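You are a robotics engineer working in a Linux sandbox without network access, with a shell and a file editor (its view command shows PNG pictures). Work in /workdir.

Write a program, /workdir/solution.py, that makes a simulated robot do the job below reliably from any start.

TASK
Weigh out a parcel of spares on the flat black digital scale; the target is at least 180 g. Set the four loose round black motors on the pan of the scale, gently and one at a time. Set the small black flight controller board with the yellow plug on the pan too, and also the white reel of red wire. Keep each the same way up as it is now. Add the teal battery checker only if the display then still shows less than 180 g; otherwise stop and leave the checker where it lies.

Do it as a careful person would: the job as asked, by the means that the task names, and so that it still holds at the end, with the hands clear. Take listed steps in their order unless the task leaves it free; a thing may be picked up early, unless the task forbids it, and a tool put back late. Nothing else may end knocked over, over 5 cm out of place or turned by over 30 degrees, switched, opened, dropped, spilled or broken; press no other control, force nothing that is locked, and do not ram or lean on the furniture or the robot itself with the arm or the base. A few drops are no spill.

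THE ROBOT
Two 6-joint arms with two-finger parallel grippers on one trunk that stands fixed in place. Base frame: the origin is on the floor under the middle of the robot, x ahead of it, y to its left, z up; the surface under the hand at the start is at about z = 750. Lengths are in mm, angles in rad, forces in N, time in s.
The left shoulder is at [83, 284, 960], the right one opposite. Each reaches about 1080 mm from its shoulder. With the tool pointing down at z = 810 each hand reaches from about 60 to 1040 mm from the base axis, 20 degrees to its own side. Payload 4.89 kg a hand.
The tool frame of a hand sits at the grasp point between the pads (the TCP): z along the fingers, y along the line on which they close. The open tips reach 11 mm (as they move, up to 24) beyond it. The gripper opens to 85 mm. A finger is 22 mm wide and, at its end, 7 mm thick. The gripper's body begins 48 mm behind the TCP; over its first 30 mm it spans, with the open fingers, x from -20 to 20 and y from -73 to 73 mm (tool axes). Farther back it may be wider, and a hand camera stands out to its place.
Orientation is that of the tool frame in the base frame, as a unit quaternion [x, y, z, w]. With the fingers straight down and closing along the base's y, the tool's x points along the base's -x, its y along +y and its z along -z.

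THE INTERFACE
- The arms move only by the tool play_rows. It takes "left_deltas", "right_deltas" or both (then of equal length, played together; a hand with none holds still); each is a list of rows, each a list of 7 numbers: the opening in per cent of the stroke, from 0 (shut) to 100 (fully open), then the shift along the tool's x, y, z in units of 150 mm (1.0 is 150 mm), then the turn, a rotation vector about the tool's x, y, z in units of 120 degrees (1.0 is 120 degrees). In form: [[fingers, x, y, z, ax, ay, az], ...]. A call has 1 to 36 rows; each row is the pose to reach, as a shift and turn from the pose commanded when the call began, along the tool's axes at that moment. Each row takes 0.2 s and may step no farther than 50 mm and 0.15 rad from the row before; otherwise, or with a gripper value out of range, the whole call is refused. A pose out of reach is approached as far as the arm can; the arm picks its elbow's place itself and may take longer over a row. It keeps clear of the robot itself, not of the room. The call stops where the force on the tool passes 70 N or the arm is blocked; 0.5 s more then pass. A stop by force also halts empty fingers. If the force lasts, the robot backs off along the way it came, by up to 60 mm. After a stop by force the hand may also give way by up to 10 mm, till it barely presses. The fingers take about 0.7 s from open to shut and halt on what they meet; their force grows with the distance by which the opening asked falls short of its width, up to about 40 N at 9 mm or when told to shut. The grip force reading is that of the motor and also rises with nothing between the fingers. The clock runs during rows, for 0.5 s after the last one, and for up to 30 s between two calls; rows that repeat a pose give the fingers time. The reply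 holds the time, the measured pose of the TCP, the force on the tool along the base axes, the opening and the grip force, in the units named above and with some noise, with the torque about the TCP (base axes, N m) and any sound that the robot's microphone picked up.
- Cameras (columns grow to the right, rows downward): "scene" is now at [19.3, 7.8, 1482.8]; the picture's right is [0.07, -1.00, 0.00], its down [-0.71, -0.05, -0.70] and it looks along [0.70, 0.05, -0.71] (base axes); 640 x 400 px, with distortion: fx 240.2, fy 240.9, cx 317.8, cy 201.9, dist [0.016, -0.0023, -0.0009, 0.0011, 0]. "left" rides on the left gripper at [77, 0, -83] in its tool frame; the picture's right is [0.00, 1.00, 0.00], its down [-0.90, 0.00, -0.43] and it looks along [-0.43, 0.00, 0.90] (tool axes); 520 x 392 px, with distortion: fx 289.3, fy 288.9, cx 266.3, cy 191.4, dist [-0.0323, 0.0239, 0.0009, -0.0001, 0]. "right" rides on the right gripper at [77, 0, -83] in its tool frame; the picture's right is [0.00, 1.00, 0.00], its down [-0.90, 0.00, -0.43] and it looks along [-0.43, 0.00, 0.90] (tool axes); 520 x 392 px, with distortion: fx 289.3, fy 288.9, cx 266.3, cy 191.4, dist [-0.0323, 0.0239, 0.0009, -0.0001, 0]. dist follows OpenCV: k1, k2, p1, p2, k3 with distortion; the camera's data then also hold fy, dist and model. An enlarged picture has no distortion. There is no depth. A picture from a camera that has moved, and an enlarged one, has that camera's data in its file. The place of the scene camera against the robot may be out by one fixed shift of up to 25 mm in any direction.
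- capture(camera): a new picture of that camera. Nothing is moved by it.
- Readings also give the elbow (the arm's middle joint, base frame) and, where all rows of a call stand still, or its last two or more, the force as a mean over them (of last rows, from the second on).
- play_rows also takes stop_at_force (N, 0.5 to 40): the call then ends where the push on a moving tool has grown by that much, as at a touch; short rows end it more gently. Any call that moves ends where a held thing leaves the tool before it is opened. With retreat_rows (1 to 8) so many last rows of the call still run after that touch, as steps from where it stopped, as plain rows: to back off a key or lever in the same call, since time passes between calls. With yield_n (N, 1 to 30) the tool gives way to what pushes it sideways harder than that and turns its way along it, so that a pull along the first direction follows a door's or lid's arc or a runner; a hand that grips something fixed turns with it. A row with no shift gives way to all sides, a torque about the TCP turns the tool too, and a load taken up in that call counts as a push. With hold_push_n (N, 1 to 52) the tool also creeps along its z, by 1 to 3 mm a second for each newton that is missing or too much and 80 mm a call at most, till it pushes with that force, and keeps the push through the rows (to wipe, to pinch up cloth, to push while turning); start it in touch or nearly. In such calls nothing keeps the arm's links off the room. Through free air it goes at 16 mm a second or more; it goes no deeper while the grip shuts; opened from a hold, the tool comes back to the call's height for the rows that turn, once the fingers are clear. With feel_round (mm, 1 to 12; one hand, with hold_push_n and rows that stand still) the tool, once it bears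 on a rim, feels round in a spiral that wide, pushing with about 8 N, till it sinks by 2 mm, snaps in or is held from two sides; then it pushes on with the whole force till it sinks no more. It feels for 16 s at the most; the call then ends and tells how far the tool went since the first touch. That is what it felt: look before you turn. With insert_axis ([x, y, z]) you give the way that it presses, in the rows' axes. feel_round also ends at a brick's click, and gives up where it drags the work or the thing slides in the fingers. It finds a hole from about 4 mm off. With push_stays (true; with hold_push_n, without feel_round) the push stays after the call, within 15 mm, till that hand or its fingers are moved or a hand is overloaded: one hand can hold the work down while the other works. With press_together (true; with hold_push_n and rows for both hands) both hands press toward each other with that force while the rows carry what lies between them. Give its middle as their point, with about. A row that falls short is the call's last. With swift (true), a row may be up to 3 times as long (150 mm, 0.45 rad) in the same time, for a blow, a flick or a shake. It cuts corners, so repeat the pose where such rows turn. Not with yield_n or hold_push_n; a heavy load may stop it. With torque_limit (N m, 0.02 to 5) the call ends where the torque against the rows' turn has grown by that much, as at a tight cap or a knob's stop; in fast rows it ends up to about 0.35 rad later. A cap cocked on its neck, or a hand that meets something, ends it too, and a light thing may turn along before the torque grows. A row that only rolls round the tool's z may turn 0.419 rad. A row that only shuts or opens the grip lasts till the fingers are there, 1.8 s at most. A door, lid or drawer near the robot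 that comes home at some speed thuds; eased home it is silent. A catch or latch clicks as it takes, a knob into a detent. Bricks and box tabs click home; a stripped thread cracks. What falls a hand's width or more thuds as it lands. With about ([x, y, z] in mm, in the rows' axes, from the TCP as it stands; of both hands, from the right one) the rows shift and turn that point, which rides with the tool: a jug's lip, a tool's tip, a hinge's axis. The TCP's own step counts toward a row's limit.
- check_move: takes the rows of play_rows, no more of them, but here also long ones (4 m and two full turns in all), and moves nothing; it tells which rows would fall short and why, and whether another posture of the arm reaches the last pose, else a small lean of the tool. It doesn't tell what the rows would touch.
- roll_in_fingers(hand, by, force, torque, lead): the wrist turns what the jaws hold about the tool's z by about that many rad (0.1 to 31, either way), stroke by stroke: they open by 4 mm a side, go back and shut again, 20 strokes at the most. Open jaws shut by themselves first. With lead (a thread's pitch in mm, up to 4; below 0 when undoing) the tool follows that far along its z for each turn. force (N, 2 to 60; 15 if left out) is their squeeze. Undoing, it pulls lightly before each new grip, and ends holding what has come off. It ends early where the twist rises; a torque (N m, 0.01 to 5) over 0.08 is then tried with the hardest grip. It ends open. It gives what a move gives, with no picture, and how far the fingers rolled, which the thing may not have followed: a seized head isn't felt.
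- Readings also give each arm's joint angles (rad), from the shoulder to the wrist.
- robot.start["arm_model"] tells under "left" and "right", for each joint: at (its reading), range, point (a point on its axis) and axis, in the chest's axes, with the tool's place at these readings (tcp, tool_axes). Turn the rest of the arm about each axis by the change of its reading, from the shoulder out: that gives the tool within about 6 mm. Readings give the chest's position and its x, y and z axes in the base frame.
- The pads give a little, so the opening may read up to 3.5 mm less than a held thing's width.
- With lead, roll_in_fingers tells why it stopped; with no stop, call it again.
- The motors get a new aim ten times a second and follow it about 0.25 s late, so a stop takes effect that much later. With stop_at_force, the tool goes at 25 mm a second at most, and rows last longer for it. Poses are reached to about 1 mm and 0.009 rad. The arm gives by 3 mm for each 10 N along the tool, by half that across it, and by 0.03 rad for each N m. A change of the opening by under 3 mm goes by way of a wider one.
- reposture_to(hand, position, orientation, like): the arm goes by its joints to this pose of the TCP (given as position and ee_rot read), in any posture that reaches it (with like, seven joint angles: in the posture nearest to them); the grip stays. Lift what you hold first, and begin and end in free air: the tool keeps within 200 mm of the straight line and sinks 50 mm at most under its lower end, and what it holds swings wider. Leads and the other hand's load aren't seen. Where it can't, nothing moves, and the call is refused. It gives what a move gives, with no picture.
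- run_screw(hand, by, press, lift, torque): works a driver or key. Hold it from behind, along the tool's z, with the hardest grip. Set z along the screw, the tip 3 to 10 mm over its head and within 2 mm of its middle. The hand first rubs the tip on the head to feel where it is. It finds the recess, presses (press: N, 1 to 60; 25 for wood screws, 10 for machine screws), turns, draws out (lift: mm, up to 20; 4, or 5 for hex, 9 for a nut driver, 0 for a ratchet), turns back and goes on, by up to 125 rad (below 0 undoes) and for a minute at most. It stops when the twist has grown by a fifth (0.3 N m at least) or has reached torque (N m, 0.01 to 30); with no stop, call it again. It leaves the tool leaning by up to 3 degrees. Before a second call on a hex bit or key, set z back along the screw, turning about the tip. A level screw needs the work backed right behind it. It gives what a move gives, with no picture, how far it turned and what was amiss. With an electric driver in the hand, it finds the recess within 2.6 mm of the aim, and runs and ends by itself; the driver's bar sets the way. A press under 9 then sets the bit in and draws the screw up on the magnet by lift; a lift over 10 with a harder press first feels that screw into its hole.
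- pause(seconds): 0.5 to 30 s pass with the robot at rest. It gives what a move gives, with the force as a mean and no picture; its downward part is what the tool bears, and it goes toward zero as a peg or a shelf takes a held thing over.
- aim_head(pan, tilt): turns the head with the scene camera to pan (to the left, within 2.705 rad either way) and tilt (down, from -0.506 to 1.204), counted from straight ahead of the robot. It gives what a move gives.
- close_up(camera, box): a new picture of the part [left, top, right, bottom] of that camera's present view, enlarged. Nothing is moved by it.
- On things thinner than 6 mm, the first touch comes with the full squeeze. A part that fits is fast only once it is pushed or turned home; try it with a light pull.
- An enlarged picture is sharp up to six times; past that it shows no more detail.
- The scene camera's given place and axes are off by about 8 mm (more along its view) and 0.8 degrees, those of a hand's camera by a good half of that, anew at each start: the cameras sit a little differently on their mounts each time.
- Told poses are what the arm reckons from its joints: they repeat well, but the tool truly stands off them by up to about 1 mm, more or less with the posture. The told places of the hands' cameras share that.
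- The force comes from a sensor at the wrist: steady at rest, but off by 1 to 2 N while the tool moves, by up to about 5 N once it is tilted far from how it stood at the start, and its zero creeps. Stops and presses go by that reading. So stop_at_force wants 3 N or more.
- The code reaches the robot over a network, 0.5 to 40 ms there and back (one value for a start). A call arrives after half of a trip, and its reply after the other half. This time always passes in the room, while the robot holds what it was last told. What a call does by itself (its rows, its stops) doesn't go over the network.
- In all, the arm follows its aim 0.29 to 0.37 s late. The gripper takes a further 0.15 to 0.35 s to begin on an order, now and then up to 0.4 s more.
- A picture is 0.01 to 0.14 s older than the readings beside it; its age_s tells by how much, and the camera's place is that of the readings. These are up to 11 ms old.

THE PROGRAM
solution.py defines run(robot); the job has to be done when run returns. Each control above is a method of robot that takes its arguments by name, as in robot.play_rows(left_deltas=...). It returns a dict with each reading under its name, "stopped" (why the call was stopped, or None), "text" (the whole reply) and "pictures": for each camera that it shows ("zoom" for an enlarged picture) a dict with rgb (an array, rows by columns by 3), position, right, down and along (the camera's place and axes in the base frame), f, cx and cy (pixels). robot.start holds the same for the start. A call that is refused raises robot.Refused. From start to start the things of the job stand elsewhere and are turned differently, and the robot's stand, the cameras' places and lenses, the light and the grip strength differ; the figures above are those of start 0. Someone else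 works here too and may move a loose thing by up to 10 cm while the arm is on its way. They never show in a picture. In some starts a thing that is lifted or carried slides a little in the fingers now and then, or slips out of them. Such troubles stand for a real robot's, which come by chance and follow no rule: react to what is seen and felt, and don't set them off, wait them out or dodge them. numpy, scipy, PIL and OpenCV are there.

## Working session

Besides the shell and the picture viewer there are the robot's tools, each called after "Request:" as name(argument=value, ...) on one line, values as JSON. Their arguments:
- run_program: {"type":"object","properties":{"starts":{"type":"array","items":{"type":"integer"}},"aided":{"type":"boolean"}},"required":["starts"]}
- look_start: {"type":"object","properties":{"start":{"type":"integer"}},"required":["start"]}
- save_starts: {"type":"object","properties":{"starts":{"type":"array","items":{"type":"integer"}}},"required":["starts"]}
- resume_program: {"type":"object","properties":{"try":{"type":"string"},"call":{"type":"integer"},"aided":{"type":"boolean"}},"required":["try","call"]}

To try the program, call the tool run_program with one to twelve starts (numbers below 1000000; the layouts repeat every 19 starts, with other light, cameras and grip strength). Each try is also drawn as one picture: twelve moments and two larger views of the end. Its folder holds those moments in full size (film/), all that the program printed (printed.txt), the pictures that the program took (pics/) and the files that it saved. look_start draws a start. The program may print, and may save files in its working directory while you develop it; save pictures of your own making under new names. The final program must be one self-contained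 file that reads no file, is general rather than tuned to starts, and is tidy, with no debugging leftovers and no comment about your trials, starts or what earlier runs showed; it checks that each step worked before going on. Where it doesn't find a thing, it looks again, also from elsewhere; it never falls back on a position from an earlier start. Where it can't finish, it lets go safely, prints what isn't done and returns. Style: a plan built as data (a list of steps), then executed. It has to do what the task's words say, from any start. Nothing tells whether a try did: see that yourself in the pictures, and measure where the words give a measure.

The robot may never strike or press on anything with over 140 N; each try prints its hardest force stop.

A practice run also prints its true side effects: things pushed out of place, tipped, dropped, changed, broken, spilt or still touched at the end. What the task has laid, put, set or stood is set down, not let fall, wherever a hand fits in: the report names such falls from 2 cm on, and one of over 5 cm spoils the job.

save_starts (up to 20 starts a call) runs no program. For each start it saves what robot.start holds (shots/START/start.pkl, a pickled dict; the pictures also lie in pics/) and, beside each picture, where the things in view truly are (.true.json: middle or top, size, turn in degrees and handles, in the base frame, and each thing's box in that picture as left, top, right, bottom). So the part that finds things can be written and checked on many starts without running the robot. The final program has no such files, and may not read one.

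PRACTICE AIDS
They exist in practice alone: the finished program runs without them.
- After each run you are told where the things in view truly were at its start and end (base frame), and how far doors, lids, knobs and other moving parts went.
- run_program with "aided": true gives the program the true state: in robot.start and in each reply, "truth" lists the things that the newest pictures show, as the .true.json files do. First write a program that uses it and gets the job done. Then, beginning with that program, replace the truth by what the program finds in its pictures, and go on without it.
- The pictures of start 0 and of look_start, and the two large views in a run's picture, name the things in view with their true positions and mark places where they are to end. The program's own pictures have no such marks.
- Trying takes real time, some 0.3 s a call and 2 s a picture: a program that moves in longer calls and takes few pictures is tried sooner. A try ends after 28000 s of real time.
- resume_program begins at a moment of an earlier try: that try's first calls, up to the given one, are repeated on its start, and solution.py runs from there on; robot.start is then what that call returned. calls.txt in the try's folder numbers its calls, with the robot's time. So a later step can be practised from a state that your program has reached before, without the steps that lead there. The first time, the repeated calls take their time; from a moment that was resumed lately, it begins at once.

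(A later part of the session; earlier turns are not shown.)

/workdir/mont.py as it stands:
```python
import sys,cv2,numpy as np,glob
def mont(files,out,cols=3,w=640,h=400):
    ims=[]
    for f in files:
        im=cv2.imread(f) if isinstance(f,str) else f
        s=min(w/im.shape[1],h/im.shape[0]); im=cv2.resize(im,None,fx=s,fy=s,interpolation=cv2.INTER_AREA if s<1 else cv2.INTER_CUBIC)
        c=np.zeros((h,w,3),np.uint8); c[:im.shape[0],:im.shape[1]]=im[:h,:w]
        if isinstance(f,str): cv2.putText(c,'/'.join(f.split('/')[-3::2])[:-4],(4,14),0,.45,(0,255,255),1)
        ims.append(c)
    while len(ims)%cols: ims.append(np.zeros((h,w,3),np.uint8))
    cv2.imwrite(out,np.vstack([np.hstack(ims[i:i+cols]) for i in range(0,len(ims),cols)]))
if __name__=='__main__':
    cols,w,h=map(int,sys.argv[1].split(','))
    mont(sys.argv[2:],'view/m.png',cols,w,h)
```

```bash
cd /workdir && files=""; for s in 100 101 102 103 104 105 106 107 108 109 110 111; do f=$(ls runs/020_start$s/pics/*zoom.png | tail -2 | head -1); files="$files $f"; done; python3 mont.py 4,400,330 $files; md5sum solution.py; grep -c -E "left the tool|slipped out" runs/020_*/printed.txt; ls runs/020_start100; ls runs/020_start100/pics | head -40; ls runs/020_start103/pics | head -40; cat runs/020_start100/printed.txt | head -30
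```

```text
d665a8e5ec04f277354df730443af914  solution.py
runs/020_start100/printed.txt:0
runs/020_start101/printed.txt:1
runs/020_start102/printed.txt:0
runs/020_start103/printed.txt:0
runs/020_start104/printed.txt:1
runs/020_start105/printed.txt:0
runs/020_start106/printed.txt:2
runs/020_start107/printed.txt:0
runs/020_start108/printed.txt:2
runs/020_start109/printed.txt:0
runs/020_start110/printed.txt:2
runs/020_start111/printed.txt:2
calls.txt
film
film.png
pics
printed.txt
solution.py
000_left.json
000_left.png
000_right.json
000_right.png
000_scene.json
000_scene.png
007_scene.json
007_scene.png
008_zoom.json
008_zoom.png
009_zoom.json
009_zoom.png
010_zoom.json
010_zoom.png
011_zoom.json
011_zoom.png
012_zoom.json
012_zoom.png
013_zoom.json
013_zoom.png
017_left.json
017_left.png
021_left.json
021_left.png
024_left.json
024_left.png
028_left.json
028_left.png
032_left.json
032_left.png
037_left.json
037_left.png
038_zoom.json
038_zoom.png
040_zoom.json
040_zoom.png
045_left.json
045_left.png
046_zoom.json
046_zoom.png
000_left.json
000_left.png
000_right.json
000_right.png
000_scene.json
000_scene.png
007_scene.json
007_scene.png
008_zoom.json
008_zoom.png
009_zoom.json
009_zoom.png
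010_zoom.json
010_zoom.png
011_zoom.json
011_zoom.png
012_zoom.json
012_zoom.png
013_zoom.json
013_zoom.png
017_left.json
017_left.png
021_left.json
021_left.png
024_left.json
024_left.png
028_left.json
028_left.png
032_left.json
032_left.png
037_left.json
037_left.png
038_zoom.json
038_zoom.png
039_zoom.json
039_zoom.png
044_left.json
044_left.png
045_zoom.json
045_zoom.png
Done: find and read the scale; 0 g.
Trouble (set motor 1 of 4 on the pan): the fingers shut to 0 mm, which is not the motor.
Done: set motor 1 of 4 on the pan; 31 g.
Done: set motor 2 of 4 on the pan; 62 g.
Done: set motor 3 of 4 on the pan; 93 g.
Done: set motor 4 of 4 on the pan; 124 g.
Done: set the flight controller board on the pan; 137 g.
Done: set the reel of red wire on the pan; 227 g.
Done: add the battery checker only if the display shows less than 180 g; 227 g.
Done: check the parcel; 227 g.
```

View /workdir/view/m.png

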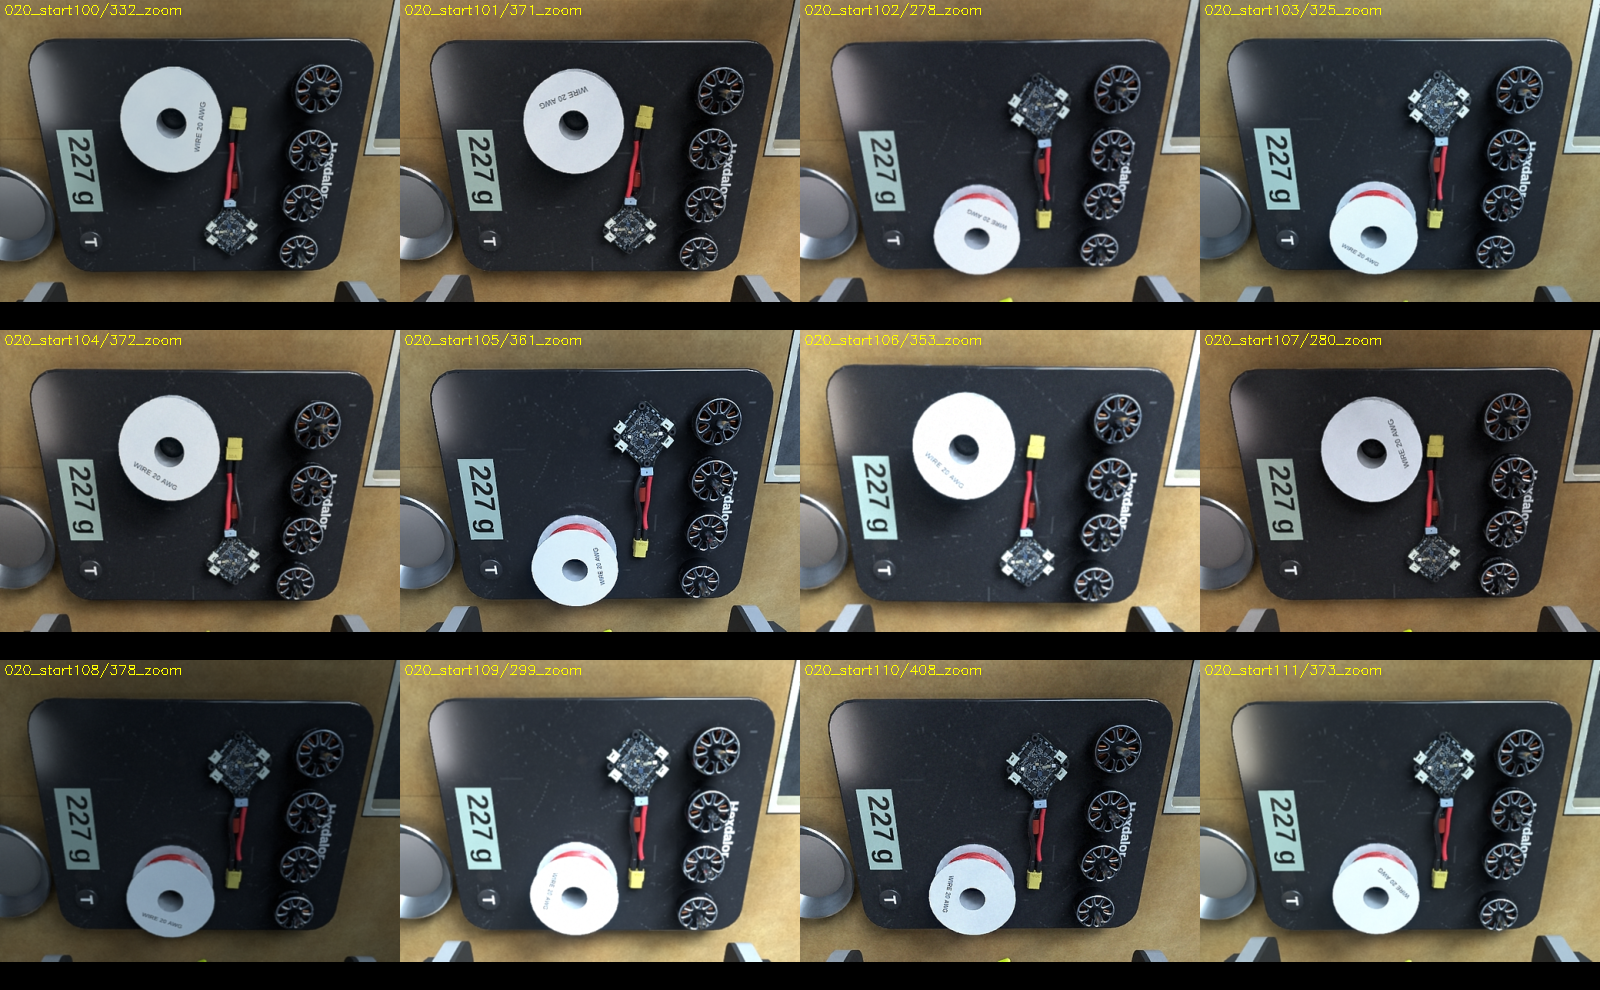

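```bash
cd /workdir && for s in 100 103; do ls runs/020_start$s/pics/*left.png | sed -n 8,14p | xargs -n1 basename | tr '\n' ' '; echo; done; python3 mont.py 5,320,250 $(ls runs/020_start100/pics/*left.png | sed -n 8,14p | sed -n '1p;4,7p') $(ls runs/020_start103/pics/*left.png | sed -n 8,14p | sed -n '1p;4,7p')
```

```text
045_left.png 050_left.png 054_left.png 060_left.png 070_left.png 075_left.png 082_left.png 
044_left.png 049_left.png 053_left.png 059_left.png 069_left.png 074_left.png 081_left.png 
```

View /workdir/view/m.png

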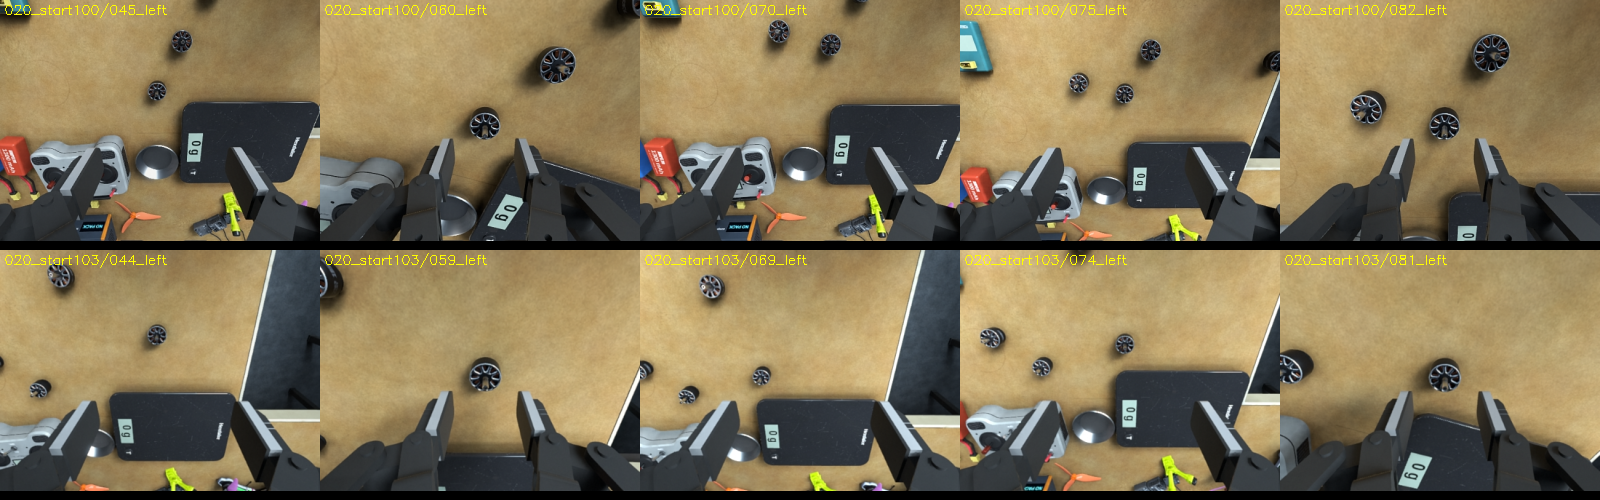

